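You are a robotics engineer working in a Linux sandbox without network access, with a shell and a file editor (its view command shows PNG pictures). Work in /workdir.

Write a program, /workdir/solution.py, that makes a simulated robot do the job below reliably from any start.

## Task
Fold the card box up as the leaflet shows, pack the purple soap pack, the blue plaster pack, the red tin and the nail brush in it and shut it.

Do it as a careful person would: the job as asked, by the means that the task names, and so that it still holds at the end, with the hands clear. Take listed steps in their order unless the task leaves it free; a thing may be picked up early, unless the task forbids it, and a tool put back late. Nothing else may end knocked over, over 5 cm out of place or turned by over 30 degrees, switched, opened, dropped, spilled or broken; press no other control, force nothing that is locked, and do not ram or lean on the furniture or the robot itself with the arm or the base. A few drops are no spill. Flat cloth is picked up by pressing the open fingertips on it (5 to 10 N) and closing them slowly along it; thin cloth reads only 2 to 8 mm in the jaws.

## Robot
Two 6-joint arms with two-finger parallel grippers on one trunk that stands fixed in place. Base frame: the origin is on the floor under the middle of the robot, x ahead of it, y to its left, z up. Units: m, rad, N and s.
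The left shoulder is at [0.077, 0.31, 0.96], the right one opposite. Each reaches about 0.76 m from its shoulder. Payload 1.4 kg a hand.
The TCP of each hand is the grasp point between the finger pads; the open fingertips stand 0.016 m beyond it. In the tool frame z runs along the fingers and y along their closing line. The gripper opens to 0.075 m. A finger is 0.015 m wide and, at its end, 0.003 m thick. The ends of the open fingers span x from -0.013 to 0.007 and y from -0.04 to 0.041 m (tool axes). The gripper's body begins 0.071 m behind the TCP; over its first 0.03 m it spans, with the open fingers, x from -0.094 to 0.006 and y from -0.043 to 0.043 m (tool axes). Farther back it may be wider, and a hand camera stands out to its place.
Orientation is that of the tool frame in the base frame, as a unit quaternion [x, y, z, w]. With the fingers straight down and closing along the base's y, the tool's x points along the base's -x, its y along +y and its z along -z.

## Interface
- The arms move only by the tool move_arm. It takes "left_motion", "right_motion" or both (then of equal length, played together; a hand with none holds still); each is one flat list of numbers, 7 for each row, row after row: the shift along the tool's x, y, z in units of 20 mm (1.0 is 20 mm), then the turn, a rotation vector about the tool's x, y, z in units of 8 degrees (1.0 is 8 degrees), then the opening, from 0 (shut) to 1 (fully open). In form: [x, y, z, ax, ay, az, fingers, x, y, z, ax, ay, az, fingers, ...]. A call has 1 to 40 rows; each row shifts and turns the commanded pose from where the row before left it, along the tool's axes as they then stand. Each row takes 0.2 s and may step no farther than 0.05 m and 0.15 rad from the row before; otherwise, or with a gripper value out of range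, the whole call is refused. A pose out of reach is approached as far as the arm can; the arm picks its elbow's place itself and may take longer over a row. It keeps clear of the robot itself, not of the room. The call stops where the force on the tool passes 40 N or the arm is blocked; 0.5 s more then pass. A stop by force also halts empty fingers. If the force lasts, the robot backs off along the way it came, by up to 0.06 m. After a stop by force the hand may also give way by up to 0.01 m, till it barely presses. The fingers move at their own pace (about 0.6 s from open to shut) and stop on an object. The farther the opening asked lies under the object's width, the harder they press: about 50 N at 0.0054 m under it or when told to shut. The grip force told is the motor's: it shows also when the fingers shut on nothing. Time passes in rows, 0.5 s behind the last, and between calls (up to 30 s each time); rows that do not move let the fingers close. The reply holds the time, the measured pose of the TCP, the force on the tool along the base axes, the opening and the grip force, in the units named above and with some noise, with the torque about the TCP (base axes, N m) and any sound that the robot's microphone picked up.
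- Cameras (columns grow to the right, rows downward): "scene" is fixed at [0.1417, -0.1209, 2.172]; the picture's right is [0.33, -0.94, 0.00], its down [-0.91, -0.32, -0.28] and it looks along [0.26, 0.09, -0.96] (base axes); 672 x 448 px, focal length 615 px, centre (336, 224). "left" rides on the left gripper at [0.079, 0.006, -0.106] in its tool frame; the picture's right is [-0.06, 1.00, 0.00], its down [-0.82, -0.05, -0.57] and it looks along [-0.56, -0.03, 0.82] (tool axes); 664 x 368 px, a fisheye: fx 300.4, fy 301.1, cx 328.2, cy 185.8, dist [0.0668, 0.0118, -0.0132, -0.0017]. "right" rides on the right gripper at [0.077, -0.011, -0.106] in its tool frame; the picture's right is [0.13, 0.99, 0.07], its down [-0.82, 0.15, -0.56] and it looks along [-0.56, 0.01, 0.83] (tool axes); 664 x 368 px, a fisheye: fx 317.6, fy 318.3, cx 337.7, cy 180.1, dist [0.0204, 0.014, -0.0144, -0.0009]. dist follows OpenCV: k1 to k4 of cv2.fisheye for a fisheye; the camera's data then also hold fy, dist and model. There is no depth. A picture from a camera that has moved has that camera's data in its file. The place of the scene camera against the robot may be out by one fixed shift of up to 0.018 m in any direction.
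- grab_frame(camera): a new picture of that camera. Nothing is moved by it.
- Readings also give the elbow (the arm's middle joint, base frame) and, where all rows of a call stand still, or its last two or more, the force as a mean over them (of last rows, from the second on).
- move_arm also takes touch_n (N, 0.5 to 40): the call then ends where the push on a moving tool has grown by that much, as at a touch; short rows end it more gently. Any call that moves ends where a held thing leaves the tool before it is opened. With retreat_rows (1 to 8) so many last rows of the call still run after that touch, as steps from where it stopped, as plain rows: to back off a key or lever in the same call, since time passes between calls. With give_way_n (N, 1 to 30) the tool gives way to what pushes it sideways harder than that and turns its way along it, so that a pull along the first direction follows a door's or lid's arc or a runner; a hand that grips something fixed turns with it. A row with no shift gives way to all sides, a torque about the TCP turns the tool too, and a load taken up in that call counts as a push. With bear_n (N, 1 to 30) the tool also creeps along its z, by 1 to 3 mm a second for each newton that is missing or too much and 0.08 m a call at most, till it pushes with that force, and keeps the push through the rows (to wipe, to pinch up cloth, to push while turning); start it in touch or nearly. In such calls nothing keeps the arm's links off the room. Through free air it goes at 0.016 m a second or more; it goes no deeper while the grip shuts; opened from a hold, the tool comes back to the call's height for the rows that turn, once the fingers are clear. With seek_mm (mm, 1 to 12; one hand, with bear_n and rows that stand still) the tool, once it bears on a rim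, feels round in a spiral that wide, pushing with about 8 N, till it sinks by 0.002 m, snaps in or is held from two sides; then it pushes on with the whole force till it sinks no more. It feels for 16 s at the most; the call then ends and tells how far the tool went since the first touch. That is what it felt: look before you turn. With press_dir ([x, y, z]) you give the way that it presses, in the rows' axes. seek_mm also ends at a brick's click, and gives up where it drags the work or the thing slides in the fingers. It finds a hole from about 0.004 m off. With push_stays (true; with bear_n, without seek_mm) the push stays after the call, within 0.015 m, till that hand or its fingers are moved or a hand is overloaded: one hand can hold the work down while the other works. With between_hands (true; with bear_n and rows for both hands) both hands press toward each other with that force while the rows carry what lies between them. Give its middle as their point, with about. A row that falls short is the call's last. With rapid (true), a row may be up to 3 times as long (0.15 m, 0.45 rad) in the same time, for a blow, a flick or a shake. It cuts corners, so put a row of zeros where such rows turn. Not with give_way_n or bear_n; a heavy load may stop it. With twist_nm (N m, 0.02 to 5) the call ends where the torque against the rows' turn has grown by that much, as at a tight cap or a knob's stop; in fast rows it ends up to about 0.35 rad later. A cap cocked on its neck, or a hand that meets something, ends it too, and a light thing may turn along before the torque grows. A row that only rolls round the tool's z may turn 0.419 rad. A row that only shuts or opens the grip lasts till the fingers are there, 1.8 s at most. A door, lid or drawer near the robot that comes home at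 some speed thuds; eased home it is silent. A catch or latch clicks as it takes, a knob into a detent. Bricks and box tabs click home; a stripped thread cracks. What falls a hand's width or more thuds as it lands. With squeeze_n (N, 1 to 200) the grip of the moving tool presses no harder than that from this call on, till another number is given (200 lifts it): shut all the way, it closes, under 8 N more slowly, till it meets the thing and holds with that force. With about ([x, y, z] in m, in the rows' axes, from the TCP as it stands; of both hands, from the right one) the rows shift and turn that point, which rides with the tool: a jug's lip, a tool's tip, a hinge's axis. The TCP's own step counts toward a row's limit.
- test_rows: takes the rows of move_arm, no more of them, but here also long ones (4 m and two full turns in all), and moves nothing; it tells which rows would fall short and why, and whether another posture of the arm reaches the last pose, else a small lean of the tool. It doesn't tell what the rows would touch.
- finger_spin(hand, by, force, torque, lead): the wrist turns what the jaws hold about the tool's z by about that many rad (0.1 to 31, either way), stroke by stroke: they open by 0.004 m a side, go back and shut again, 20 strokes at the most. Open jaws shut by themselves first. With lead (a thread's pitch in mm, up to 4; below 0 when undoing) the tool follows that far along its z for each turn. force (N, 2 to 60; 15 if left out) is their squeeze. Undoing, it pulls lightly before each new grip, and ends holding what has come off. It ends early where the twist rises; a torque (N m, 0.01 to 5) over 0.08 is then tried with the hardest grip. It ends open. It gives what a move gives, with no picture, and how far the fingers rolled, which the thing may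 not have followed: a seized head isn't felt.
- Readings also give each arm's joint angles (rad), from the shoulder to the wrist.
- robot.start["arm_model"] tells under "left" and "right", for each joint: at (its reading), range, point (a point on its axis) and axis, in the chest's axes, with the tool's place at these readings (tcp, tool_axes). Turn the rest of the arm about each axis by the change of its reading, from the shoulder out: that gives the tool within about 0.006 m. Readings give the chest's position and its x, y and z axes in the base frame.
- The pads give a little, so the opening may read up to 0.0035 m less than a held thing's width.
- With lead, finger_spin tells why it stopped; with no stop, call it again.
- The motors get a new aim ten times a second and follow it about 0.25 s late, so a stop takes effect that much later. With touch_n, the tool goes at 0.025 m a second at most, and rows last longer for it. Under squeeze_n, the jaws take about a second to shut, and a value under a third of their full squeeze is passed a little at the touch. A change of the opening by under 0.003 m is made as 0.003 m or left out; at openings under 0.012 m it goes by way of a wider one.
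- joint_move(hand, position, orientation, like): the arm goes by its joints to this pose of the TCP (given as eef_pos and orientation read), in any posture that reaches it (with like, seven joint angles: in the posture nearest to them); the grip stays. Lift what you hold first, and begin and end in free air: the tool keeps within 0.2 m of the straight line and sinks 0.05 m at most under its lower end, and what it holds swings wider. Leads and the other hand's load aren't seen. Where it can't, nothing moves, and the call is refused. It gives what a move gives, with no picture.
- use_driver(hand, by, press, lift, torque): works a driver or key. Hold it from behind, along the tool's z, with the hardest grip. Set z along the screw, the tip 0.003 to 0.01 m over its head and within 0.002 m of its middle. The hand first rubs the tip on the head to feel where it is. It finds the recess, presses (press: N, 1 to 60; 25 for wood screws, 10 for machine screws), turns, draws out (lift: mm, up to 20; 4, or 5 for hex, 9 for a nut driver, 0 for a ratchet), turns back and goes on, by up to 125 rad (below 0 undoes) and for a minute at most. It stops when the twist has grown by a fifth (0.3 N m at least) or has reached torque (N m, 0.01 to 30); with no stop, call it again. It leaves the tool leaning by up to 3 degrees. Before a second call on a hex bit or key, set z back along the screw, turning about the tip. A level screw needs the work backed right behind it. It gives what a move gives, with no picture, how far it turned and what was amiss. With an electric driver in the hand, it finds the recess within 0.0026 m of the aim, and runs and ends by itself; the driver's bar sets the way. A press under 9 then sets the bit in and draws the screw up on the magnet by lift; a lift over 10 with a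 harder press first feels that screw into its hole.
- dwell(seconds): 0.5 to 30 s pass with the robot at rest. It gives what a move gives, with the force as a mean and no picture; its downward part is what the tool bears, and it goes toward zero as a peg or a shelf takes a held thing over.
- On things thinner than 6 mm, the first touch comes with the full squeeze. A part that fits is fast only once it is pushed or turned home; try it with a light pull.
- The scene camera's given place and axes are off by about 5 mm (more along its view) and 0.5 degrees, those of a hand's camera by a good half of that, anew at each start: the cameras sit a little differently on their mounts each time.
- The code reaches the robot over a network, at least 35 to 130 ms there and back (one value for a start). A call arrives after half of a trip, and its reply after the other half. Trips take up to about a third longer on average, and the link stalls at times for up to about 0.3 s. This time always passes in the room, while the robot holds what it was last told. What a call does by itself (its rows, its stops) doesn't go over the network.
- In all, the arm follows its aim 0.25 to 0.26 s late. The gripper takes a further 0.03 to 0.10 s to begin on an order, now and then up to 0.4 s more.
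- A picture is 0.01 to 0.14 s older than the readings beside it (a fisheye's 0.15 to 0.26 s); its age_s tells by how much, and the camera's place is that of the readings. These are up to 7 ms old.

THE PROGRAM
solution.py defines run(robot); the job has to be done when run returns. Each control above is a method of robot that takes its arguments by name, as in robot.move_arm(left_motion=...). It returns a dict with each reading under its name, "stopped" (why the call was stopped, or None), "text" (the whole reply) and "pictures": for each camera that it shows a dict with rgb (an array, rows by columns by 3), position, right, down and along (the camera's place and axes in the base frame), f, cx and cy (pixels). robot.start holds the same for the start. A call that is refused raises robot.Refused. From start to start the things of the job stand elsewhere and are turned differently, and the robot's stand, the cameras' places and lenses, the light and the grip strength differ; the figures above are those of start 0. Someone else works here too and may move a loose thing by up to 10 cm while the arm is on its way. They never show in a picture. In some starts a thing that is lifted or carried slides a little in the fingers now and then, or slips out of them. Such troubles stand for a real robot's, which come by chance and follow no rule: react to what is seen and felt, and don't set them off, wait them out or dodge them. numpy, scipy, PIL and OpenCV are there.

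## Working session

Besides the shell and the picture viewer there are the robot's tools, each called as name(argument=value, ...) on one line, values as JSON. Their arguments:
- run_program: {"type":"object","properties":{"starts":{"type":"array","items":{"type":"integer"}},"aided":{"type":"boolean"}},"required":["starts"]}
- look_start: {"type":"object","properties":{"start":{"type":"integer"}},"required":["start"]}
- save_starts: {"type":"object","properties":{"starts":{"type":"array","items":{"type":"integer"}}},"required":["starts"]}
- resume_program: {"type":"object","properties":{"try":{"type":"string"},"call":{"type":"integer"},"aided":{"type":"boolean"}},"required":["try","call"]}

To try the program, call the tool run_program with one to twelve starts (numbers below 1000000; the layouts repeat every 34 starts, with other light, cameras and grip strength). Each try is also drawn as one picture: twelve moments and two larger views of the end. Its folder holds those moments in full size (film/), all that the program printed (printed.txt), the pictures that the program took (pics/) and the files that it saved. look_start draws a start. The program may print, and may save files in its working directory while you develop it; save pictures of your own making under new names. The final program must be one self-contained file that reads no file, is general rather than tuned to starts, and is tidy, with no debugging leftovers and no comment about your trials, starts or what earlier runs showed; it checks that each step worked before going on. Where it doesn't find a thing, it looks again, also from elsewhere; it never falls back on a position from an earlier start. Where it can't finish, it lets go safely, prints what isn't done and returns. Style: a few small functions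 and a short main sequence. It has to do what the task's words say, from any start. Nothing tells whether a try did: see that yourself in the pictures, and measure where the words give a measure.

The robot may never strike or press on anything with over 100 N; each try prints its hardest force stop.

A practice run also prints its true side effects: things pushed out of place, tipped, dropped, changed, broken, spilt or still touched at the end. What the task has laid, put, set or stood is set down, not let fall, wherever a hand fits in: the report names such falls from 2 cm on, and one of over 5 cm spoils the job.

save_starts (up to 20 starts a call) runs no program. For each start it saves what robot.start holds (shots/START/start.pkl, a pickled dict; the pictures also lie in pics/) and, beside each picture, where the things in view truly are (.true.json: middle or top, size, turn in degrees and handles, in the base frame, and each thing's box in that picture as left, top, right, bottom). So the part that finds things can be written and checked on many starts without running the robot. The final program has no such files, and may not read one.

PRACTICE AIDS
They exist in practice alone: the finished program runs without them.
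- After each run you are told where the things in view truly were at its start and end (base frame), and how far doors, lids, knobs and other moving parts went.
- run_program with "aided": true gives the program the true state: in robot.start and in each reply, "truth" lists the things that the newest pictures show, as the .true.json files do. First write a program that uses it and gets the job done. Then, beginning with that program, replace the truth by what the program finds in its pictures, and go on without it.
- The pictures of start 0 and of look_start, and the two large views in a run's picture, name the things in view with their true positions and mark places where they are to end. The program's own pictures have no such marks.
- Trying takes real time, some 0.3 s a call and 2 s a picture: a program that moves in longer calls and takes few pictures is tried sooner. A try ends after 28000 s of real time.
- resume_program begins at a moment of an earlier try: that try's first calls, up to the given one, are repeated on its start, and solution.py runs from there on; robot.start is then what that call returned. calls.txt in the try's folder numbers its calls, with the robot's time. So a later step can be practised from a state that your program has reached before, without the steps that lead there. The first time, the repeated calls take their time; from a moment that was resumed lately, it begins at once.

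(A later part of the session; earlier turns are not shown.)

```bash
cd /workdir/dev; cat src/60_bench.py src/30_arm.py
```

```text
# ---------------------------------------------------------------- the two arms at the table

TUCKED = np.array([0.0, 0, 5, -12, 0, 0])  # hand drawn in and up
PARKED = np.array([38.0, 0, 0, 0, -20, -80])  # from there, out of the way with the camera on the table's middle
PLATE = (180, np.inf, 895)  # front and top of what the arms stand on
SPAN = 620  # how far out to the sides the arms may go
STANCES = np.array(sorted(product((5, 20, 35, 50, 60), (-40, -20, 0, 20, 40), range(-105, 106, 35)),  # lean, sway and roll of a pinning hand
                          key=lambda stance: length(np.divide(stance, (20, 20, 100)))))
CLEAR, AMPLE = 5.0, 14.0  # mm of room (or thirds of a degree to a joint's end) that do, and that are plenty
FIRM = 12  # N with which a hand pins the blank
Plan = namedtuple("Plan", "score arm option way pin")


def arm_distance(points, balls):
    """How far these points are from an arm, given by its balls in any number of postures."""
    return (cdist(points.reshape(-1, 3), balls.reshape(-1, 3)) - np.resize(RADIUS, balls.size // 3)).min(-1).reshape(points.shape[:-1])


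class Bench:
    """The arms, and what is known of the blank and the table."""

    def __init__(self, robot):
        self.robot, self.arms = robot, [Arm(robot, side) for side in SIDE]
        self.arms[0].other, self.arms[1].other = self.arms[::-1]
        self.place, self.angles, self.latched = shift(420, -60, 740), dict(FLAT), False
        self.table, self.scene, self.items, self.views = None, None, [Item(name) for name in KINDS], []

    def snap(self, arm):
        """A view from this arm's hand, or with None from the scene camera."""
        camera = arm.side if arm else "scene"
        view = View(self.robot.grab_frame(camera=camera)["pictures"][camera])
        if arm:
            view.joints, view.mount = arm.joints, inverse(link_frames(arm.side, arm.motors)[-1]) @ view.pose
            view.pose = arm.camera(view)
        elif self.scene is not None:
            view.pose = self.scene
        return view

    def look(self, arm, *changed):
        """Find the blank's place, as this hand has it, and its angles; those of the changed creases may be far from what is expected."""
        self.robot.dwell(seconds=0.5)
        self.views = [self.snap(owner) for owner in (arm, arm.other, None)]
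        fixed, place = LOCKED if self.latched else {}, shift(z=HALF + (self.table.edge - self.place)[2, 3]) @ self.place
        self.place, self.angles = track(self.views, place, self.angles | fixed, changed, fixed)

    def frames(self, state=None, place=np.eye(4)):
        return panel_frames(place, self.angles | (state or {}))

    def clicks(self):
        return sum(arm.clicks for arm in self.arms)

    def lid_arm(self):
        return max(self.arms, key=lambda arm: SIDE[arm.side] * self.place[1, 1])

    def home(self):
        """Where most steps are easy: in the middle, with the lid turned a little toward the robot."""
        side = SIDE[self.lid_arm().side]
        return shift(420, -60 * side, self.place[2, 3]) @ turn(Z, 90 - 80 * side)

    def room(self, arm, joints, place, state=None, fingers=True, avoid=None):
        """The least room round the arm in these postures: to the table, the robot, the card and the balls to avoid."""
        count = len(RADIUS) - 3 * (not fingers)
        balls, radius = arm.balls(joints)[..., :count, :], RADIUS[:count]
        raised = {k: f for k, f in self.frames(state).items() if carry(f, OUTLINE[k])[:, 2].max() > 6}
        gaps = [card_distance(carry(inverse(place), balls), raised), self.table.distance(balls), SPAN - abs(balls[..., 1]),
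                balls[..., 2] - place[2, 3] + 30 * (np.arange(count) >= len(RADIUS) - 3), length(np.maximum(balls - PLATE, 0)),
                length((balls - shoulder(arm.side))[..., :2]) - 70 + np.maximum(balls[..., 2] - 1060, 200 * (BULK[:count, 0] == 1)),
                length((balls - shoulder(arm.other.side))[..., :2]) - 130]
        if avoid is not None:
            gaps.append(arm_distance(balls, avoid) - 15)
        return (np.min(gaps, axis=0) - radius).min(-1)

    def rate(self, arm, ways, states, place, **checks):
        """The room that each way (poses in the blank's frame, one for each state of the card, further ones for the first) leaves this arm."""
        joints, margin = arm.solve(place @ ways)
        score = np.minimum(3 * margin.min(-1), AMPLE)
        for k, state in zip(range(ways.shape[1]), states + states[:1] * ways.shape[1]):
            ok = score > 0
            if ok.any():
                score[ok] = np.minimum(score[ok], self.room(arm, joints[ok, k], place, state, **checks))
        return score

    def over(self, tips):
        """These poses at one spot, raised clear of the card there."""
        card, spot = card_points(self.frames()), np.reshape(tips, (-1, 4, 4))[0, :3, 3]
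        return shift(z=card[length((card - spot)[:, :2]) < 25, 2].max(initial=50) + 30 - spot[2]) @ tips

    def find_pin(self, arm, spots, states, place, avoid=None, late=False):
        """The room and the pose for a hand that holds the blank at one of these spots: points to press on, or lists of poses; the first are best.
        If late, it comes when the arm to avoid is in its first posture already."""
        best = 0, None
        for spot in spots:
            if fingers := np.ndim(spot) == 1:
                spot = inverse(place) @ arm.stance(carry(place, (*spot, HALF)[:3]), *STANCES.T)
            tips = np.array(spot)[:, None]
            if self.table.margin((place @ spot[0])[:3, 3]) > 12:
                joints = arm.solve(place @ spot)[0]
                aimed = arm.balls(joints - fingers * FIRM * arm.levers(joints)[..., 2] / STIFFNESS)
                gaps = np.minimum(length(np.maximum(aimed - PLATE, 0)) + 15, np.inf if avoid is None else arm_distance(aimed, avoid) - 10)
                score = np.min([self.rate(arm, np.repeat(tips, len(states), 1), states, place, fingers=fingers, avoid=avoid),
                                self.rate(arm, self.over(tips), [{}], place, avoid=avoid[0] if late else None), (gaps - RADIUS).min(-1)], axis=0)
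                k = np.argmax(score - np.linspace(0, 2, len(score)))
                if score[k] > best[0] + 1:
                    best = score[k], spot[k]
                if best[0] > AMPLE - 2:
                    break
        return best

    def choose(self, options, way, states, cost, arms=None, may_slide=True, on=(), spots=(), late=False):
        """The best plan for a stroke, with the points "on" over the table and the other hand holding one of the spots, if any.
        Where nothing suits, the blank is first slid elsewhere."""
        options, arms = list(options), arms or self.arms
        ways, costs = np.array([way(*option) for option in options]), np.array([cost(*option) for option in options])

        def best(place):
            score = np.array([self.rate(arm, ways, states, place, fingers=False) for arm in arms])
            footing = self.table.margin(place[:3, 3]) - 30 if may_slide else AMPLE
            score = np.minimum(score, self.table.margin(carry(place, np.reshape(on, (-1, 3)))).min(initial=footing))
            order = np.argsort(costs - score + 10 * np.maximum(CLEAR - score, 0), axis=None)[:6 if spots else 1]
            plan = Plan(0, *[None] * 4)
            for a, k in zip(*np.unravel_index(order, score.shape)):
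                arm, room, pin = arms[a], score[a, k], None
                if spots and room > plan.score + 2:
                    room, pin = self.find_pin(arm.other, spots, states, place, arm.balls(arm.solve(place @ ways[k])[0]), late)
                if min(room, score[a, k]) > plan.score + 2:
                    plan = Plan(min(room, score[a, k]), arm, options[k], ways[k], pin)
            return plan

        for _ in range(2 * may_slide):
            if best(self.place).score >= CLEAR:
                break
            slide(self, self.better_place(lambda place: best(place).score))
        plan = best(self.place)
        if not plan.score:
            raise Trouble("no hand gets there")
        return plan

    def better_place(self, score):
        """A place that the blank can be slid to, near home, with a good score."""
        dx, dy, yaw = np.array(list(product(range(-100, 101, 20), range(-180, 181, 30), range(-56, 57, 8)))).T
        places, card = shift(dx, dy) @ self.home() @ turn(Z, yaw), card_points(self.frames())[::3]
        remote = sum(weight * length(carry(places, card) - carry(at, card)).mean(-1) for weight, at in ((2, self.home()), (1, self.place)))
        best = CLEAR, None
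        for tried, place in enumerate(place for place in places[np.argsort(remote)] if self.table.takes(card, between(self.place, place))):
            best = max(best, (score(place), place), key=lambda pair: pair[0])
            if best[0] > max(AMPLE - 2 - tried / 20, CLEAR):
                break
        if best[1] is None:
            raise Trouble("no place on the table suits")
        return best[1]

    def travel(self, arm, tip, jaw):
        """Go through free air, drawing the hand in as far as that takes, or swinging it round under the other arm."""
        if arm.adrift:
            arm.restart(arm.reply)
        start, end = arm.goal, arm.solve(tip)[0]
        tucks = [[j + tuck * (TUCKED - j) * (0, 1, 1, 1, 1, 0) for j in (start, end)] for tuck in (0, 0.2, 0.4, 0.7, 1)]
        swings, best = [[np.r_[(start[0] + end[0]) / 2, j[1:]]] for j in (start, end)], None
        for corners in tucks + swings:
            path = np.concatenate([np.linspace(a, b, int(abs(b - a).max() / 5) + 2)[1:] for a, b in zip([start] + corners, corners + [end])])
            room = self.room(arm, path, self.place, avoid=arm.other.balls(arm.other.joints))
            if best is None or room.min() > best[0] + 2:
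                best = room.min(), path
            if room.min() >= min(25, room[0] - 1, room[-1] - 1):
                break
        arm.move(*(step(pose, jaw) for pose in arm.tip(best[1])), pace=45)
        if arm.adrift:
            with suppress(self.robot.Refused):
                arm.regain()

    def park(self, *arms):
        for arm in arms or self.arms:
            rest = TUCKED + PARKED * SIDE[arm.side]
            if arm.adrift or abs(arm.goal - rest).max() > 8:
                self.travel(arm, arm.tip(rest), arm.jaw)

    def approach(self, arm, tip, jaw):
        """Bring a hand to this pose over the blank, and see from there that the blank is still in its place."""
        place = self.place
        self.travel(arm, place @ tip, jaw)
        self.look(arm)
        if length(((self.place - place) @ tip)[:3, 3]) > 22:
            raise Trouble("the box has moved")
        if arm.joints[2] < -15:
            self.place = trimmed(self.views[0], self.place, self.angles)

    def press(self, arm, pin, force=-FIRM * Z, back=0):
        """Bring the shut fingers down to this pose on the blank, from that far back, and press with this force."""
        if pin is None:
            raise Trouble("no hand gets there")
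        self.approach(arm, self.over(pin) @ shift(z=-back), 2)
        tip = self.place @ pin
        arm.move(step(shift(z=12) @ tip, 2), pace=15)
        arm.move(step(tip, 2), step(tip, 2, self.place[:3, :3] @ force), pace=6)

    def take(self, arm, tip, jaw):
        arm.move(step(tip, jaw), pace=12)
        arm.grip(0)
        if arm.width < 1:
            raise Trouble("the jaws missed the card")

    def clamp(self, arm, pin):
        self.approach(arm, self.over(pin), 40)
        self.take(arm, self.place @ pin, 40)

    def begin(self, plan, jaw, hold=None):
        """Set the holding hand, if any, and bring the working hand to the last pose of its way, which is where it starts from."""
        if plan.pin is None:
            self.park(plan.arm.other)
        else:
            self.park(plan.arm)
            (hold or self.press)(plan.arm.other, plan.pin)
            self.angles["tilt"] = int(plan.pin[1, 3] > CREASE["back"][1, 3] and self.angles["back"] > 15)
        self.approach(plan.arm, plan.way[-1], jaw)

    def end(self, plan, *changed):
        """Take both hands away and see what has come of a stroke."""
        self.park(plan.arm)
        if plan.pin is not None:
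            plan.arm.other.lift()
        self.park()
        self.look(plan.arm, *changed)

    def withdraw(self):
        """Let go and take both hands away, from wherever they are; a hand that pins the blank goes last."""
        low = sorted((arm for arm in self.arms if arm.pose[2, 3] < self.place[2, 3] + 250), key=lambda arm: length(arm.load))
        for arm in (arm for arm in low * 2 if arm in low):
            with suppress(Trouble, self.robot.Refused):
                arm.move(step(arm.pose, min(arm.jaw, arm.width)), step(arm.pose, min(arm.width + 20, JAW)), pace=8)
                arm.move(*(step(shift(z=20) @ arm.target @ shift(z=-back), JAW) for back in (10, 65)), pace=12, squeeze_n=200)
                low.remove(arm)
        for arm in self.arms * 2:
            with suppress(Trouble, self.robot.Refused):
                self.park(arm)


# ---------------------------------------------------------------- moving an arm

STIFFNESS = np.radians([80, 80, 80, 10, 10, 10])  # N m a degree
FRICTION = np.array([0.2, 0.18, 0.77, 0.63, 0.63, 0.5])  # degrees that a joint trails its aim
PLAY = np.array([0.17, 0.07, 0.04, 0.04, 0.05, 0.05])  # degrees that a link trails its motor
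FLEX = np.array([0.05, 0.05, 0.05, 0.37, 0.37, 0.37])  # degrees a N m
SAG = np.array([0, 1.4, 0.8, 3.7, 5.7, 0])  # degrees for each metre that a joint holds the hand out


def step(tip, jaw, force=(0, 0, 0), lever=0.0, at=None):
    """A point of a path; the force is exerted at that point, or that far from the middle along the closing line."""
    return tip, jaw, np.r_[force, np.cross(lever * tip[:3, 1] if at is None else at - tip[:3, 3], force) / 1000]


class Arm:
    """One arm. Its soft joints are aimed ahead by their friction and by the load that is wanted."""

    def __init__(self, robot, side):
        self.robot, self.side, self.other, self.adrift, self.clicks = robot, side, None, True, 0
        self.zero, self.base, self.mount = np.zeros(6), np.eye(4), np.eye(4)  # errors of the readings, the stand and the camera's place
        self.restart(robot.start)
        self.jaw = self.width

    def correct(self, errors):
        self.zero, self.mount = errors[:6], nudge(errors[12:15], errors[15:])
        self.base = nudge(shoulder(self.side) + errors[6:9], errors[9:12]) @ shift(*-shoulder(self.side))

    def read(self, reply):
        self.reply, self.motors, self.width = reply, joints_of(reply, self.side), 1000 * reply[self.side + "_width"]
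        self.joints = self.motors + self.slack(self.motors)

    def restart(self, reply):
        self.lead, self.load = np.zeros(6), np.zeros(6)
        self.read(reply)
        self.aim, self.goal = tip_of(reply, self.side), self.joints

    def tip(self, joints):
        return self.base @ link_frames(self.side, joints + self.zero)[-1]

    @property
    def pose(self):
        return self.tip(self.joints)

    @property
    def target(self):
        return self.tip(self.goal)

    def camera(self, view):
        return self.tip(view.joints) @ view.mount @ self.mount

    def solve(self, tips):
        joints = solve_joints(self.side, inverse(self.base) @ tips) - self.zero
        elbow = (joints[..., 2] + 64) / 2
        elbow -= np.clip(elbow, 0, 3 * max(abs(self.zero[3]) - 2, 0))  # the larger an arm's errors, the less it is trusted when stretched
        return joints, np.minimum(np.minimum(joints - LOW, HIGH - joints).min(-1), elbow)

    def balls(self, joints):
        frames = link_frames(self.side, joints + self.zero)
        return carry(self.base, np.stack([carry(frames[int(b[0])], b[1:4]) for b in BULK], axis=-2))

    def sees(self, joints, points):
        """The share of these points that the hand's camera has in sight past the fingers."""
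        x, y, z = np.moveaxis(carry(inverse(self.tip(joints)), points) - LENS, -1, 0)
        return ((abs(atan(-x, z) - 26) < 17) & (atan(abs(y), np.hypot(x, z)) < 50)).mean(-1)

    def levers(self, joints, at=(0, 0, 0)):
        """The joints' torques for each unit of force and moment at this point of the hand."""
        *frames, tip = link_frames(self.side, joints)
        axes = np.stack([frame[..., :3, :3] @ axis for frame, (_, axis) in zip(frames, LINKS)], axis=-2)
        spans = np.stack([carry(tip, at) - frame[..., :3, 3] for frame in frames], axis=-2)
        return np.concatenate([np.cross(axes, spans) / 1000, axes], axis=-1)

    def slack(self, joints):
        """How far the links stand off their motors: by their weight, by the play in the gears and by the load."""
        sag = SAG * self.levers(joints, (-44, 0, -112))[:, 2]
        return -sag - PLAY * np.clip(self.lead / FRICTION, -1, 1) - FLEX * (self.levers(joints) @ self.load)

    def drag(self, joints):
        """The shoulder's friction grows with the weight that it holds out."""
        frames = link_frames(self.side, joints)
        spans = [length((frames[k][:3, 3] - shoulder(self.side))[:2]) - 20 for k in (2, 3, 4, 6)]
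        return FRICTION + np.eye(6)[1] * abs(np.dot(spans, (1.2, 0.48, 1.2, 0.34))) / 1000

    def aim_for(self, tip, load):
        joints = self.solve(tip)[0]
        drag = self.drag(joints)
        self.lead = np.clip(self.lead + 10 * (joints - self.goal), np.minimum(-drag, self.lead), np.maximum(drag, self.lead))
        self.goal, self.load = joints, load
        aim = joints - self.slack(joints) + self.lead + self.levers(joints) @ load / STIFFNESS
        return link_frames(self.side, np.clip(aim, LOW, HIGH))[-1]

    def note(self, reply):
        self.clicks += reply.get("heard", "").count("click")
        for arm in (self, self.other):
            (arm.restart if reply["stopped"] else arm.read)(reply)
            arm.adrift |= bool(reply["stopped"])
        if reply["stopped"]:
            raise Trouble(reply["stopped"])

    def regain(self):
        """Make the commanded pose known again, after a call that was cut short."""
        tool = self.aim @ inverse(TIP)
        self.note(self.robot.joint_move(hand=self.side, position=(tool[:3, 3] / 1000).tolist(),
                                        orientation=Rotation.from_matrix(tool[:3, :3]).as_quat().tolist(),
                                        like=self.reply[self.side + "_joint angles"]))
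        self.adrift = False

    def send(self, aims, **options):
        play({self: aims}, **options)

    def move(self, *path, **options):
        together({self: path}, **options)

    def grip(self, jaw, squeeze=200):
        self.send([(self.aim, jaw)] * 3, squeeze_n=squeeze)

    def release(self, back=40, jaw=30):
        if self.load.any():
            self.send([(self.aim, max(self.jaw, self.width + 1))])
        self.move(step(self.target, max(self.jaw, self.width)), step(self.target, jaw), step(self.target @ shift(z=-back), jaw), pace=8, squeeze_n=200)

    def lift(self, height=70):
        jaw = self.jaw or 30
        self.move(step(self.pose, jaw), step(shift(z=height) @ self.pose, jaw), pace=10)

    def insist(self, direction, within=2, tries=8):
        """Push harder in this direction till the fingertips get there."""
        for _ in range(tries):
            lack = (self.target - self.pose)[:3, 3] @ direction
            if lack < within:
                return
            self.move((self.target, self.jaw, self.load + np.r_[direction * min(0.2 * lack + 0.3, 1.5), 0, 0, 0]))

    def push(self):
        """The force that the fingertips exert, from how far the joints trail."""
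        weight = 1 / (self.drag(self.joints) * STIFFNESS)
        torque = (solve_joints(self.side, self.aim) - self.motors - self.lead) * STIFFNESS
        return np.linalg.lstsq(self.levers(self.joints)[:, :3] * weight[:, None], torque * weight, rcond=None)[0]

    def stance(self, points, lean=0, sway=0, roll=0):
        """Fingers down at these points, leaning back toward the shoulder and sideways, and rolled."""
        x, y, z = np.moveaxis(np.asarray(points, float), -1, 0)
        bearing = atan(y - shoulder(self.side)[1], x - shoulder(self.side)[0])
        return shift(x, y, z) @ turn(Z, bearing) @ turn(-Y, lean) @ turn(X, sway) @ turn(Z, roll) @ DOWN


def play(aims, **options):
    """Play equally long lists of (aim, jaw), one for each arm that moves, as rows."""
    rows, trail, first = {arm: [] for arm in aims}, {arm: [arm.aim] for arm in aims}, next(iter(aims))
    for point in zip(*aims.values()):
        ways = [TIP @ inverse(arm.aim) @ aim @ inverse(TIP) for arm, (aim, _) in zip(aims, point)]
        count = int(max(max(length(way[:3, 3]) / 45, length(turn_of(way)) / 8) for way in ways)) + 1
        for arm, way, (aim, jaw) in zip(aims, ways, point):
            marks = between(np.eye(4), way, count + 1)
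            for part in inverse(marks[:-1]) @ marks[1:]:
                rows[arm].append([*part[:3, 3] / 20, *turn_of(part) / 8, np.clip(jaw / JAW, 0, 1)])
            trail[arm] += list(arm.aim @ inverse(TIP) @ marks[1:] @ TIP)
            arm.aim, arm.jaw = aim, jaw
    for k in range(0, len(rows[first]), 40):
        reply = first.robot.move_arm(**{arm.side + "_motion": np.ravel(rows[arm][k:k + 40]).tolist() for arm in aims}, **options)
        if "left the tool" in (reply["stopped"] or ""):  # also said when card gives way in the jaws: go on
            for arm in (first, first.other):
                arm.aim, arm.adrift = tip_of(reply, arm.side), True
            near = np.argmin([length((aim - first.aim)[:3].ravel() * np.tile((50, 50, 50, 1), 3)) for aim, _ in aims[first]])
            if first.other not in aims and first.other.load.any():
                first.other.send([(first.other.aim_for(first.other.target, first.other.load), first.other.jaw)])
            return play({arm: rest[near:] for arm, rest in aims.items()}, **options)
        first.note(reply)
        if short := re.search(r"(\w+) hand out of reach.*?\(row (\d+).*?short by ([\d.]+) m", reply["text"]):
            return cut_short(trail, short[1], k + int(short[2]), 1000 * float(short[3]), options)


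def cut_short(trail, side, row, lack, options):
    """A call ended in this row, with one hand lacking that much. If the aims are nearly reached, that will do."""
    for arm, aims in trail.items():
        stride = length((aims[row] - aims[row - 1])[:3, 3])
        arm.aim = blend(aims[row], aims[row - 1], (arm.side == side) * lack / max(stride, lack, 1))
        arm.goal, arm.adrift = arm.joints, True
    if any(length((arm.aim - aims[-1])[:3, 3]) > 40 for arm, aims in trail.items()):
        raise Trouble(f"the {side} hand fell short")
    arm.note(arm.robot.move_arm(**{arm.side + "_motion": [0] * 6 + [min(arm.jaw / JAW, 1)] for arm in trail}, **options))


def together(paths, pace=25, **options):
    """The arms go through their steps in straight lines and in time with each other, pace mm a row."""
    fine = {arm: [(arm.target, arm.jaw, arm.load)] for arm in paths}
    for steps in zip(*paths.values()):
        count = 0
        for way, (tip, jaw, _) in zip(fine.values(), steps):
            gap = inverse(way[-1][0]) @ tip
            count = max(count, length(gap[:3, 3]) / pace, abs(jaw - way[-1][1]) / pace, length(turn_of(gap)) / min(6, pace))
        for way, (tip, jaw, load) in zip(fine.values(), steps):
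            tip0, jaw0, load0 = way[-1]
            way += [(blend(tip0, tip, k), jaw0 + k * (jaw - jaw0), load0 + k * (load - load0)) for k in np.linspace(0, 1, int(count) + 2)[1:]]
    for arm, way in fine.items():
        if arm.solve(np.array([tip for tip, _, _ in way[1:]]))[1].min() < -5.5:
            raise Trouble(f"out of the {arm.side} hand's reach")
    play({arm: [(arm.aim_for(tip, load), jaw) for tip, jaw, load in way[1:] + way[-1:]] for arm, way in fine.items()}, **options)
```

```bash
cd /workdir/dev; cat src/20_card.py src/65_survey.py; cat st.sh; cat off.py | head -120
```

```text
# ---------------------------------------------------------------- the blank
# Its frame: origin in the middle of the bottom, in the card's mid-plane, y toward the lid.

HALF = 1.5  # half the card's thickness
SIDES, WINGS = [("side", 1), ("side", -1)], [("wing", 1), ("wing", -1)]
EARS = [("ear", s, end) for end in (1, -1) for s in (1, -1)]


def mirrored(half):
    return half + [(-x, y) for x, y in half[::-1]]


def cut_pattern():
    """Each panel's parent, a point on its crease, its direction from there and its outline."""
    tabbed = [(37, -187.5), (38, -190.3), (69, -190.3), (70, -187.5), (91, -187.5), (93.5, -139.4)]
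    cut = {
        "bottom": (None, (0, 0), X, mirrored([(96.6, -81.6), (96.6, 81.6)])),
        "front": ("bottom", (0, -81.6), -Y, mirrored([(97.8, -132.7), (97.8, -81.6)])),
        "rim": ("front", (0, -132.7), -Y, mirrored([(93.5, -139.4), (93.5, -132.7)])),
        "inner": ("rim", (0, -139.4), -Y, mirrored(tabbed)),
        "back": ("bottom", (0, 81.6), Y, mirrored([(97.8, 81.6), (97.8, 132.5)])),
        "lid": ("back", (0, 132.5), Y, mirrored([(93, 132.5), (93, 285.6)])),
        "flap": ("lid", (0, 285.6), Y, mirrored([(87.3, 285.6), (75.7, 328.4)])),
    }
    side = np.array([(96.6, -78.3), (147.2, -78.3), (147.2, 78.3), (96.6, 78.3)])
    ear = np.array([(99.5, 78.3), (145.3, 78.3), (145.3, 118.3), (134.8, 137.3), (99.5, 137.3)])
    wing = np.array([(92, 140), (103, 143), (113, 151), (125, 167), (134.9, 186.5), (134.9, 262.8), (92, 279)])
    for s in (1, -1):
        cut["side", s] = ("bottom", (96.6 * s, 0), s * X, side * (s, 1))
        cut["wing", s] = ("lid", (92 * s, 225), s * X, wing * (s, 1))
        for end in (1, -1):
            cut["ear", s, end] = (("side", s), (96.6 * s, 78.3 * end), end * Y, ear * (s, end))
    return cut


CUT = cut_pattern()
PARENT = {name: part[0] for name, part in CUT.items()}
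FLAT = dict.fromkeys([*PARENT, "tilt"], 0.0)
LOCKED = dict.fromkeys(["front", *SIDES, *EARS[2:]], 90) | {"rim": 82, "inner": 97}  # with the tabs in their slots
# A crease's frame has x into its panel and z off the card's inner face.
CREASE = {name: shift(*at) @ turn(Z, atan(out[1], out[0])) for name, (_, at, out, _) in CUT.items()}
HINGE = {name: inverse(CREASE[parent]) @ CREASE[name] for name, parent in PARENT.items() if parent}
OUTLINE = {name: carry(inverse(CREASE[name]), np.pad(part[3], ((0, 0), (0, 1)))) for name, part in CUT.items()}
DEPTH = {name: outline[:, 0].max() for name, outline in OUTLINE.items()} | {"inner": 48.1}
GRID = {name: np.array([(x, y, 0) for x, y in product(*(np.linspace(a, b, int(b - a) // 20 + 2) for a, b in zip(o.min(0), o.max(0)[:2])))])
        for name, o in OUTLINE.items()}


def rolled(name, angle):
    """The pose of the bottom when it is rolled up about this crease."""
    return CREASE[name] @ turn(Y, angle) @ inverse(CREASE[name])


def panel_frames(place, angles):
    """Each panel's frame, for a blank at this place folded by these angles. With a "tilt" of 1 it lies on its lid; it may be held "tipped"."""
    frames = {"bottom": place @ angles.get("tipped", rolled("back", angles.get("tilt", 0) * angles.get("back", 0)))}
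    for name, bend in zip(HINGE, turn(-Y, [angles.get(name, 0) for name in HINGE])):
        frames[name] = frames[PARENT[name]] @ HINGE[name] @ bend
    return frames


def card_points(frames):
    """Points all over these panels."""
    return np.concatenate([carry(frame, GRID[name]) for name, frame in frames.items()])


def card_distance(points, frames):
    """How far each point is from the nearest of these panels."""
    gap = np.full(points.shape[:-1], np.inf)
    for name, frame in frames.items():
        local = carry(inverse(frame), points)
        gap = np.minimum(gap, length(local - np.clip(local, OUTLINE[name].min(0), OUTLINE[name].max(0))))
    return gap - HALF


def springs_to(angle):
    """Where a crease comes to rest after it was bent this far."""
    return 0.635 * angle - 14


def strain(name, angle, rest):
    """The moment (N mm) that holds a crease at this angle."""
    return 0.72 * np.ptp(OUTLINE[name][:, 1]) * np.clip((angle - rest) / (0.5 * rest + 18), -1, 1)


# ---------------------------------------------------------------- getting to know the place

SURE = 60  # edge points of the flat blank that have to agree in a view


def find_flat(bench):
    """Find the flat blank and the table round it, from both hands drawn up and the scene camera."""
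    for lean in (0, 15, 30):
        for arm in bench.arms:
            arm.move(*(step(tip, JAW) for tip in arm.tip(np.linspace(arm.goal, TUCKED - lean * np.eye(6)[3], 16))), pace=45)
        for arm in bench.arms:
            arm.regain()
        bench.robot.dwell(seconds=0.5)
        views = [bench.snap(owner) for owner in (None, *bench.arms)]
        fits = [align(view, seek_card([view], bench.place, {}, (180, 280, 180), 20)) for view in views]
        best = np.argmax([fit[0] for fit in fits])
        if fits[best][0] > 1.5 * SURE:
            break
    else:
        raise Trouble("the blank isn't in sight")
    fits = [align(view, seek_card([view], level(views[best].pose @ inverse(fits[best][1])), {}, (60, 60, 12), 20)) for view in views]
    good = [(view, pose) for view, (count, pose, _) in zip(views, fits) if count > SURE]
    bench.place = level(np.mean([view.pose @ inverse(pose) for view, pose in good], axis=0))
    for view, pose in good:
        view.pose = bench.place @ pose
    bench.scene, bench.table = views[0].pose, Table([view for view, _ in good], bench.place[2, 3] - HALF)


def level(frame):
    return shift(*frame[:3, 3]) @ turn(Z, atan(frame[1, 0], frame[0, 0]))


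def survey_postures(bench, arm, count):
    """Postures as unlike each other as can be, in all of which the hand's camera sees much of the blank."""
    spots = carry(bench.place, list(product((-120, 0, 120), range(-200, 341, 90), (80, 140, 200))))
    tips = np.concatenate([arm.stance(spots, *s) for s in product((-15, 0, 20, 45), (-45, -20, 0, 20, 45), range(-100, 101, 40))])
    joints, margin = arm.solve(tips)
    joints = joints[margin > 6]
    joints = joints[arm.sees(joints, card_points(bench.frames(place=bench.place))[::3]) > 0.55]
    joints = joints[bench.room(arm, joints, bench.place, avoid=arm.other.balls(arm.other.joints)) > 40]
    chosen = [arm.joints]
    for _ in range(count):
        chosen.append(joints[np.argmax(length((joints[:, None] - chosen) * (1, 1, 1, 1, 1, 0.6)).min(1))])
    route = [chosen.pop(0)]
    while chosen:
        route.append(chosen.pop(np.argmin(length(chosen - route[-1]))))
    return route


def calibrate(bench, arm):
    """Learn the arm's errors from how the flat blank looks in many postures."""
    shots, errors, spread = [], np.zeros(18), np.repeat((3, 3, 20, 1, 4, 0.3), 3)

    def misses(errors):
        arm.correct(errors * spread)
        gaps = [(weight, inverse(bench.place @ pose) @ arm.camera(view)) for view, pose, weight in shots]
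        return np.concatenate([weight @ np.r_[gap[:3, 3], turn_of(gap)] for weight, gap in gaps] + [errors])

    for joints in survey_postures(bench, arm, 12):
        bench.travel(arm, arm.tip(joints), JAW)
        bench.robot.dwell(seconds=0.5)
        view = bench.snap(arm)
        starts = bench.place, seek_card([view], bench.place, {}, (60, 60, 12), 20)
        count, pose, doubt = max((align(view, start) for start in starts), key=lambda fit: fit[0])
        if count > SURE:
            shots.append((view, pose, np.linalg.cholesky(inverse(doubt + np.diag(np.repeat((0.5, 0.1), 3) ** 2))).T))
            errors = least_squares(misses, errors, loss="soft_l1", max_nfev=12).x
            arm.correct(errors * spread)
    bench.park(arm)
    return len(shots) > 8 and np.percentile(abs(misses(errors)), 90) < 4


def survey(bench):
    """Find the blank and calibrate both arms on it; start again if it is moved meanwhile."""
    for _ in range(3):
        find_flat(bench)
        with suppress(Trouble, bench.robot.Refused):
            bench.park()
            if all(calibrate(bench, arm) for arm in bench.arms) and all(agreement([bench.snap(arm)], bench.place, {}) > SURE for arm in bench.arms):
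                return
        bench.withdraw()
    raise Trouble("the hands' cameras don't agree on the blank")


def find_items(bench, items):
    """Look for these items from above, from more places if that doesn't show them all."""
    points = ground((500, 0, bench.table.edge[2, 3] + TALL / 2), (350, 750), 4)
    free = card_distance(points, bench.frames(place=bench.place)) > 10
    free &= (bench.table.distance(points) > 10) & (carry(inverse(bench.table.edge), points)[..., 0] > 0)
    views = [bench.snap(None)]
    for bearings, lean in (((-25, 15), 0), ((-10, 25), 25), ((-45, 0), 15)):
        for arm in bench.arms:
            for bearing in bearings:
                bench.travel(arm, arm.tip(TUCKED + (bearing * SIDE[arm.side], 0, 0, -lean, 0, 0)), JAW)
                bench.robot.dwell(seconds=0.5)
                views.append(bench.snap(arm))
            bench.park(arm)
        bench.table.find_ends(views)
        items = [item for item in items if not (item.seek(views, points, free) and item.measure(views, stacked(bench.place, bench.angles)))]
        items = [item for item in items if not (bench.latched and item.seek_in_box(views[0], bench.place))]
        if not items:
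            return
    for item in items:
        item.place = None
    raise Trouble(f"the {items[0].name} isn't in sight")
#!/bin/bash
# st.sh RUN STAGE [from-try [to-try]]: the log of one stage
tr -s ' ' < $(ls -d /workdir/runs/$1* | head -1)/printed.txt | awk -v s="$2" -v a=${3:-1} -v b=${4:-${3:-1}} '/^STAGE|^END/{on=($2==s); if(on)n++} on&&n>=a&&n<=b' | grep -v -E "${X:-^$}" | cut -c1-${W:-140}
"""offline helpers: loads src + pictures"""
import glob,json,pickle,sys,time,os
for f in sorted(glob.glob('/workdir/dev/src/[1-7]*.py')): exec(compile(open(f).read(),f,'exec'))
np.set_printoptions(suppress=True,precision=1,linewidth=220)
def pic(f):
    d=json.load(open(f[:-4]+'.json'));d=d.get('camera',d) if isinstance(d.get('camera'),dict) else d
    d={k:np.array(v) if isinstance(v,list) else v for k,v in d.items()};d['rgb']=cv2.imread(f)[...,::-1].copy();return d
def shot(n):
    s=pickle.load(open(f'/workdir/shots/{n}/start.pkl','rb'))
    return s,{t['name']:t for f in glob.glob(f'/workdir/shots/{n}/pics/*.true.json') for t in json.load(open(f))['things']}
def yaw(p): return atan(p[1,0],p[0,0])
def wrap(a): return (a+180)%360-180
def draw(view,pose,frames,reach=3,k=2):
    im=cv2.resize(view.lens['rgb'][...,::-1],None,fx=k,fy=k,interpolation=cv2.INTER_CUBIC);d=view.match(pose,frames,reach)[1].dev
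    for m,n,o,t,i in zip(d['middle'],d['normal'],d['offset'],d['trust'],d['inner']):
        P=lambda u:tuple(int(v) for v in np.clip((u+.5)*k,-9999,9999))
        if t>0: cv2.line(im,P(m),P(m+n*o),(255,255,255),1)
        cv2.circle(im,P(m),1,((255,0,0) if i else (0,0,255)) if t>0 else ((255,255,0) if i else (0,0,0)),-1)
    return im
def sheet(ims,cols=2,scale=1):
    h=max(i.shape[0] for i in ims);w=max(i.shape[1] for i in ims);M=np.zeros((h*-(-len(ims)//cols),w*cols,3),np.uint8)
    for k,i in enumerate(ims): M[k//cols*h:k//cols*h+i.shape[0],k%cols*w:k%cols*w+i.shape[1]]=i
    cv2.imwrite('/workdir/v/m.png',cv2.resize(M,None,fx=scale,fy=scale,interpolation=cv2.INTER_AREA))
def replay(d):
    """the calls of a run, with their pictures"""
    L=pickle.load(open(d+'/log.pkl','rb'));F=sorted(glob.glob(d+'/pics/*.png'),key=lambda f:int(os.path.basename(f).split('_')[0]))
    S=[f for f in F if '/000_' in f];F=[f for f in F if f not in S]
    for f in S*('scene' in L[0]['r']['pictures'] and 'left' in L[0]['r']['pictures']): L[0]['r']['pictures'][f[:-4].split('_')[-1]]['rgb']=cv2.imread(f)[...,::-1].copy()
    for l,f in zip([l for l in L if l['name']=='grab_frame'][::-1],F[::-1]): l['r']['pictures'][l['kw']['camera']]['rgb']=cv2.imread(f)[...,::-1].copy();l['file']=f
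    return L
def bench_of(n):
    from types import SimpleNamespace as NS
    s,T=shot(n);b=Bench(NS(start=s));t=T['card box'];b.place=shift(*1000*np.array(t['centre']))@turn(Z,t['yaw'])
    b.table=Table.__new__(Table);b.table.leaflet,b.table.edge=pickle.load(open(f'/workdir/shots/{n}/table.pkl','rb'))
    for it,nm in zip(b.items,('purple soap pack','blue plaster pack','red tin','nail brush')):
        t=T.get(nm)
        if t: it.place,it.size=shift(*1000*np.array(t['centre'][:2]),1000*t['foot_top_z'][0])@turn(Z,t['yaw']),1000*np.array(t['size'][:2])
    if n==1: b.table.edge=shift(255,0,b.table.edge[2,3])@turn(Z,-9)
    b.table.ends=pickle.load(open(f'/workdir/shots/{n}/ends.pkl','rb'))
    return b
class Replay:
    class Refused(Exception): pass
    def __init__(s,L,k=0): s.L,s.k,s.start=L,k,L[k]['r']
    def __getattr__(s,n):
        def f(**kw):
            s.k+=1;assert s.L[s.k]['name']==n,(s.k,n);return s.L[s.k]['r']
        return f
def restored(d,call,L=None):
    L=L or replay(d);SN=pickle.load(open(d+'/state.pkl','rb'))[0];S=pickle.loads(SN[call]);k=call-(min(SN) if 'RESUMED' in open(d+'/printed.txt').read(200) else 0)
    r=Replay(L,k);r.start=next(l['r'] for l in L[k::-1] if 'left_width' in l['r']);b=Bench(r);b.place,b.angles,b.scene=S['place'],S['angles'],S['scene'];b.table=Table.__new__(Table);vars(b.table).update(S['table']);vars(b).update(S['extra'])
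    for o,x in zip(b.items+b.arms,S['items']+S['arms']): vars(o).update(x)
    return b,S
def looks(d):
    d=glob.glob(f'/workdir/runs/{d}*')[0] if d[0]!='/' else d;L=replay(d);out=pickle.load(open(d+'/state.pkl','rb'))[1];S=pickle.loads(next(iter(pickle.load(open(d+'/state.pkl','rb'))[0].values()))) if out else 0
    for l in out:
        l['pics']=[x['r']['pictures'][x['kw']['camera']] for x in L[l['call']-2:l['call']+1]];l['run']=d.split('/')[-1];l['z']=S['table']['edge'][2,3]+HALF
    return out
def views_of(l):
    V=[View(p) for p in l['pics']]
    for v,p in zip(V,l['poses']): v.pose=p
    return V
```

```bash
cd /workdir/dev; ls ../runs | tail -8; cat aid.py | head -120; tr -s ' ' < ../runs/095_start119*/printed.txt | cut -c1-160 | head -60
```

```text
093_start112
094_start113
095_start102
095_start112
095_start116
095_start119
095_start131
095_start160

# ======== dev layer
import pickle,sys,base64,traceback,time
class Tap:
    def __init__(s,robot): s._r=robot;s.start=robot.start;s.Refused=robot.Refused;s.log=[dict(name='start',kw={},r=s._strip(robot.start))];s.truth={};s.age={};s._t(robot.start)
    def _strip(s,r): return {k:({c:{a:b for a,b in p.items() if a!='rgb'} for c,p in v.items()} if k=='pictures' else v) for k,v in r.items()}
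    def _t(s,r):
        s.fresh=r.get('truth',[]);s.time=r.get('time_s') or s.__dict__.get('time',0)
        for t in s.fresh: n=t['name'].replace('card box ','');s.truth[n]=t;s.age[n]=len(s.log)
    def __getattr__(s,n):
        def f(**kw):
            r=getattr(s._r,n)(**kw);s.log.append(dict(name=n,kw=kw,r=s._strip(r)));s._t(r)
            if n!='grab_frame':
              for l in r['text'].split('\n'):
                if l and not l.startswith(('left_','right_','chest','time_s','stops so far','left joints allow','right joints allow')): print(f'   >> #{NO()}',l[:160])
            return r
        return f
np.set_printoptions(suppress=True,precision=1,linewidth=220)
TN={'front':'front wall','rim':'wall top','inner':'inner wall','back':'back wall','lid':'lid','flap':'lid flap'}
for s,n in((1,'right'),(-1,'left')): TN.update({('side',s):n+' side',('wing',s):n+' lid wing',('ear',s,1):n+' back ear',('ear',s,-1):n+' front ear'})
IN={'soap pack':'purple soap pack','plaster pack':'blue plaster pack','tin':'red tin','nail brush':'nail brush'}
def SH(n): return n[:2] if isinstance(n,str) else n.name[:4] if isinstance(n,Item) else n[0][0]+''.join('+-'[v<0] for v in n[1:]) if isinstance(n,tuple) else str(n)
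def NO(): return len(TAP.log)-1+CALL0
def I(v): return ','.join(str(int(round(x))) for x in v)
def YAW(p): return atan(p[1,0],p[0,0])
def PL(p): return f'{I(p[:2,3])}/{YAW(p):.0f}'
def true_angles(): return {k:TAP.truth[v]['now'] for k,v in TN.items() if v in TAP.truth}
def box_true():
    t=TAP.truth['card box'];now={k:v for k,v in TAP.truth.items() if TAP.age[k]>=len(TAP.log)-3}
    P={'left side':(-96.6,0),'right side':(96.6,0),'front wall':(0,-81.6),'back wall':(0,81.6)}
    a=np.array([(0,0)]+[P[k] for k in P if k in now]);c=1000*np.array([t['centre']]+[now[k]['pivot'] for k in P if k in now]);w=np.r_[.01,np.ones(len(a)-1)][:,None]
    x=least_squares(lambda x:np.r_[(w*(carry(shift(x[0],x[1])@turn(Z,x[2]),np.c_[a,0*a[:,0]])-c)[:,:2]).ravel(),x[2]-t['yaw']],[*c[0,:2],t['yaw']]).x
    return shift(x[0],x[1],BENCH.place[2,3])@turn(Z,x[2])
LAST={};QUIET=('travel','lift','find_flat','<listcomp>');CALL0=0;OFFSET=None;SNAPS={};LOOKS=[];STAGE=1;RESUME=None;STOP=99;CHEAT=0
def state(full=False):
    if 'card box' not in TAP.truth: return f'#{NO()}'
    t=TAP.truth['card box'];now=dict(box=f"{I(1000*np.array(t['centre'][:2]))}/{t['yaw']:.0f}"+(f"t{t['tilt']}" if t['tilt'] else ''),**{SH(k):int(round(v)) for k,v in true_angles().items()})
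    for k,v in IN.items():
        if v in TAP.truth and not full: t=TAP.truth[v];now[k[:4]]=f"{I(1000*np.array(t['centre']))}/{t['yaw']:.0f}"+(f"t{t['tilt']}" if t.get('tilt') else '')
    out=' '.join(f'{k}={v}' for k,v in now.items() if (v if full else LAST.get(k,0)!=v));LAST.update(now);return f'#{NO()} '+out
def WRAP(owner,name):
    def deco(f):
        g=getattr(owner,name) if owner else globals()[name]
        def h(*a,**k): return f(g,*a,**k)
        h.__name__=name
        setattr(owner,name,h) if owner else globals().__setitem__(name,h)
    return deco
def WHO():
    f=sys._getframe(1)
    while f.f_code.co_name in ('move','h','_','together','send','play','WHO'): f=f.f_back
    return f.f_code.co_name
@WRAP(None,'play')
def _(g,p,**k):
    who=WHO()
    try: g(p,**k)
    finally:
        B=inverse(BENCH.place);st=state()
        if who not in QUIET or '=' in st:
            o=f"  {who} {st}"
            for a in p:
                T=B@a.pose;o+=f" |{a.side[0]} {I(T[:3,3])} e{I((T-B@a.target)[:3,3])} F{I(B[:3,:3]@a.push())} w{a.width:.1f}"
            print(o)
@WRAP(Bench,'choose')
def _(g,b,*a,**k):
    t=time.time();r=g(b,*a,**k);print(' chose',WHO(),r.arm.side[0],*map(SH,r.option),f'sc{r.score:.0f}','' if r.pin is None else 'pin '+I(r.pin[:3,3]),f'{time.time()-t:.0f}s');return r
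@WRAP(None,'slide')
def _(g,b,p): print(' SLIDE',PL(b.place),'>',PL(p));g(b,p)
@WRAP(None,'set_aside')
def _(g,b,it,p): print(' ASIDE',SH(it),PL(it.place));g(b,it,p)
@WRAP(Bench,'look')
def _(g,b,arm,*ch):
    global OFFSET
    p0,a0=b.place,dict(b.angles);t=time.process_time();g(b,arm,*ch);T=true_angles();o='';tp=None
    if 'card box' in TAP.truth:
        if OFFSET is None: OFFSET=b.place@inverse(box_true())
        tp=OFFSET@box_true();d=inverse(tp)@b.place;T['tilt']=TAP.truth['card box']['tilt'];tilt=T.pop('tilt')
        bad=[f'{SH(k)}={b.angles[k]:.0f}({v:.0f})' for k,v in T.items() if abs(b.angles[k]-v)>4.5]+['TILT']*((tilt>8)!=b.angles['tilt'])
        o=('BAD ' if length(d[:2,3])>8+.9*tilt or any(abs(b.angles[k]-v)>(18 if k in('rim','inner') else 12) for k,v in T.items()) else '')+f'err {I(d[:2,3])}/{YAW(d):.1f} '+' '.join(bad)
    print(f' look {state()} moved {PL(inverse(p0)@b.place)} z{b.place[2,3]:.1f}',*(f'{SH(k)}~{b.angles[k]:.0f}' for k in ch if b.angles[k]),o,f'{time.process_time()-t:.0f}s')
    LOOKS.append(dict(call=len(TAP.log)-1,no=NO(),poses=[v.pose for v in b.views],p0=p0,a0=a0,changed=ch,p1=b.place,a1=dict(b.angles),T=T|{'tilt':tilt} if tp is not None else T,tp=tp))
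    if CHEAT: b.angles|={k:v for k,v in T.items() if abs(b.angles[k]-v)>8}
def snapshot(b):
    return dict(stage=STAGE,call=NO(),offset=OFFSET,place=b.place,angles=dict(b.angles),scene=b.scene,table=dict(vars(b.table)),truth=dict(TAP.truth),
        extra={k:v for k,v in vars(b).items() if k not in ('robot','arms','place','angles','scene','table','items','views')},
        items=[{k:v for k,v in vars(i).items() if k!='test'} for i in b.items],arms=[{k:v for k,v in vars(a).items() if k not in('robot','other','reply')} for a in b.arms])
@WRAP(None,'survey')
def _(g,b):
    global BENCH,CALL0,OFFSET;BENCH=b
    if not RESUME: g(b);print('SURVEY',state(),PL(b.place),'edge',PL(b.table.edge),'leaflet',PL(b.table.leaflet));return
    S=RESUME;CALL0,OFFSET=S['call'],S['offset'];b.place,b.angles,b.scene=S['place'],S['angles'],S['scene'];b.table=Table.__new__(Table);vars(b.table).update(S['table']);vars(b).update(S['extra'])
    TAP.truth=S['truth']|TAP.truth;TAP.age=dict.fromkeys(S['truth'],-99)|TAP.age
    for o,d in zip(b.items+b.arms,S['items']+S['arms']): vars(o).update(d)
    for a in b.arms: a.read(TAP.start)
    v=View(TAP.grab_frame(camera='scene')['pictures']['scene'])
    if length((v.pose-b.scene)[:3,3])>45:
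        F=stacked(b.place,b.angles);x=adjust([v],lambda x:([v.pose@nudge(x[:3],x[3:])],F),np.repeat((20.,2),3),(30,16,8,4,2))[0];b.scene=v.pose@nudge(x[:3],x[3:])
    print('RESUMED',state(True),agreement([b.snap(None)],b.place,b.angles))
class Done(BaseException): pass
@WRAP(None,'until')
def _(g,b,done,task,stroke,*args):
    global STAGE;STAGE+=1
    if RESUME and STAGE<RESUME['stage']: return
    def d():
        r=done()
        if not r:
            SNAPS[NO()]=pickle.dumps(snapshot(b));print(f'STAGE {STAGE}',stroke.__name__,*map(SH,args),f't{TAP.time:.0f}',state(True))
            if STAGE>STOP: raise Done
        return r
    g(b,d,task,stroke,*args)
_run=run
def run(robot):
    global TAP
    TAP=Tap(robot)
    try: _run(TAP)
    except Done: pass
    except Exception: print('CRASH',[(f.name,f.lineno) for f in traceback.extract_tb(sys.exc_info()[2]) if f.name not in 'h_'][-5:],repr(sys.exc_info()[1])[:200])
    finally:
        print(f'END t{TAP.time:.0f}',state(True))
        pickle.dump(TAP.log,open('log.pkl','wb'));pickle.dump((SNAPS,LOOKS),open('state.pkl','wb'));print(' '*3000)
@WRAP(None,'trimmed')
 find_flat #1 box=479,-245/16 soap=292,-458,744/59 plas=421,318,743/-138 tin=651,74,743/-138 nail=453,-594,745/-113 |l -104,360,264 e-1,0,1 F0,0,-1 w75.0
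The box is not folded, packed or shut: the hands' cameras don't agree on the blank
END t525 #274 box=479,-245/16
 
```

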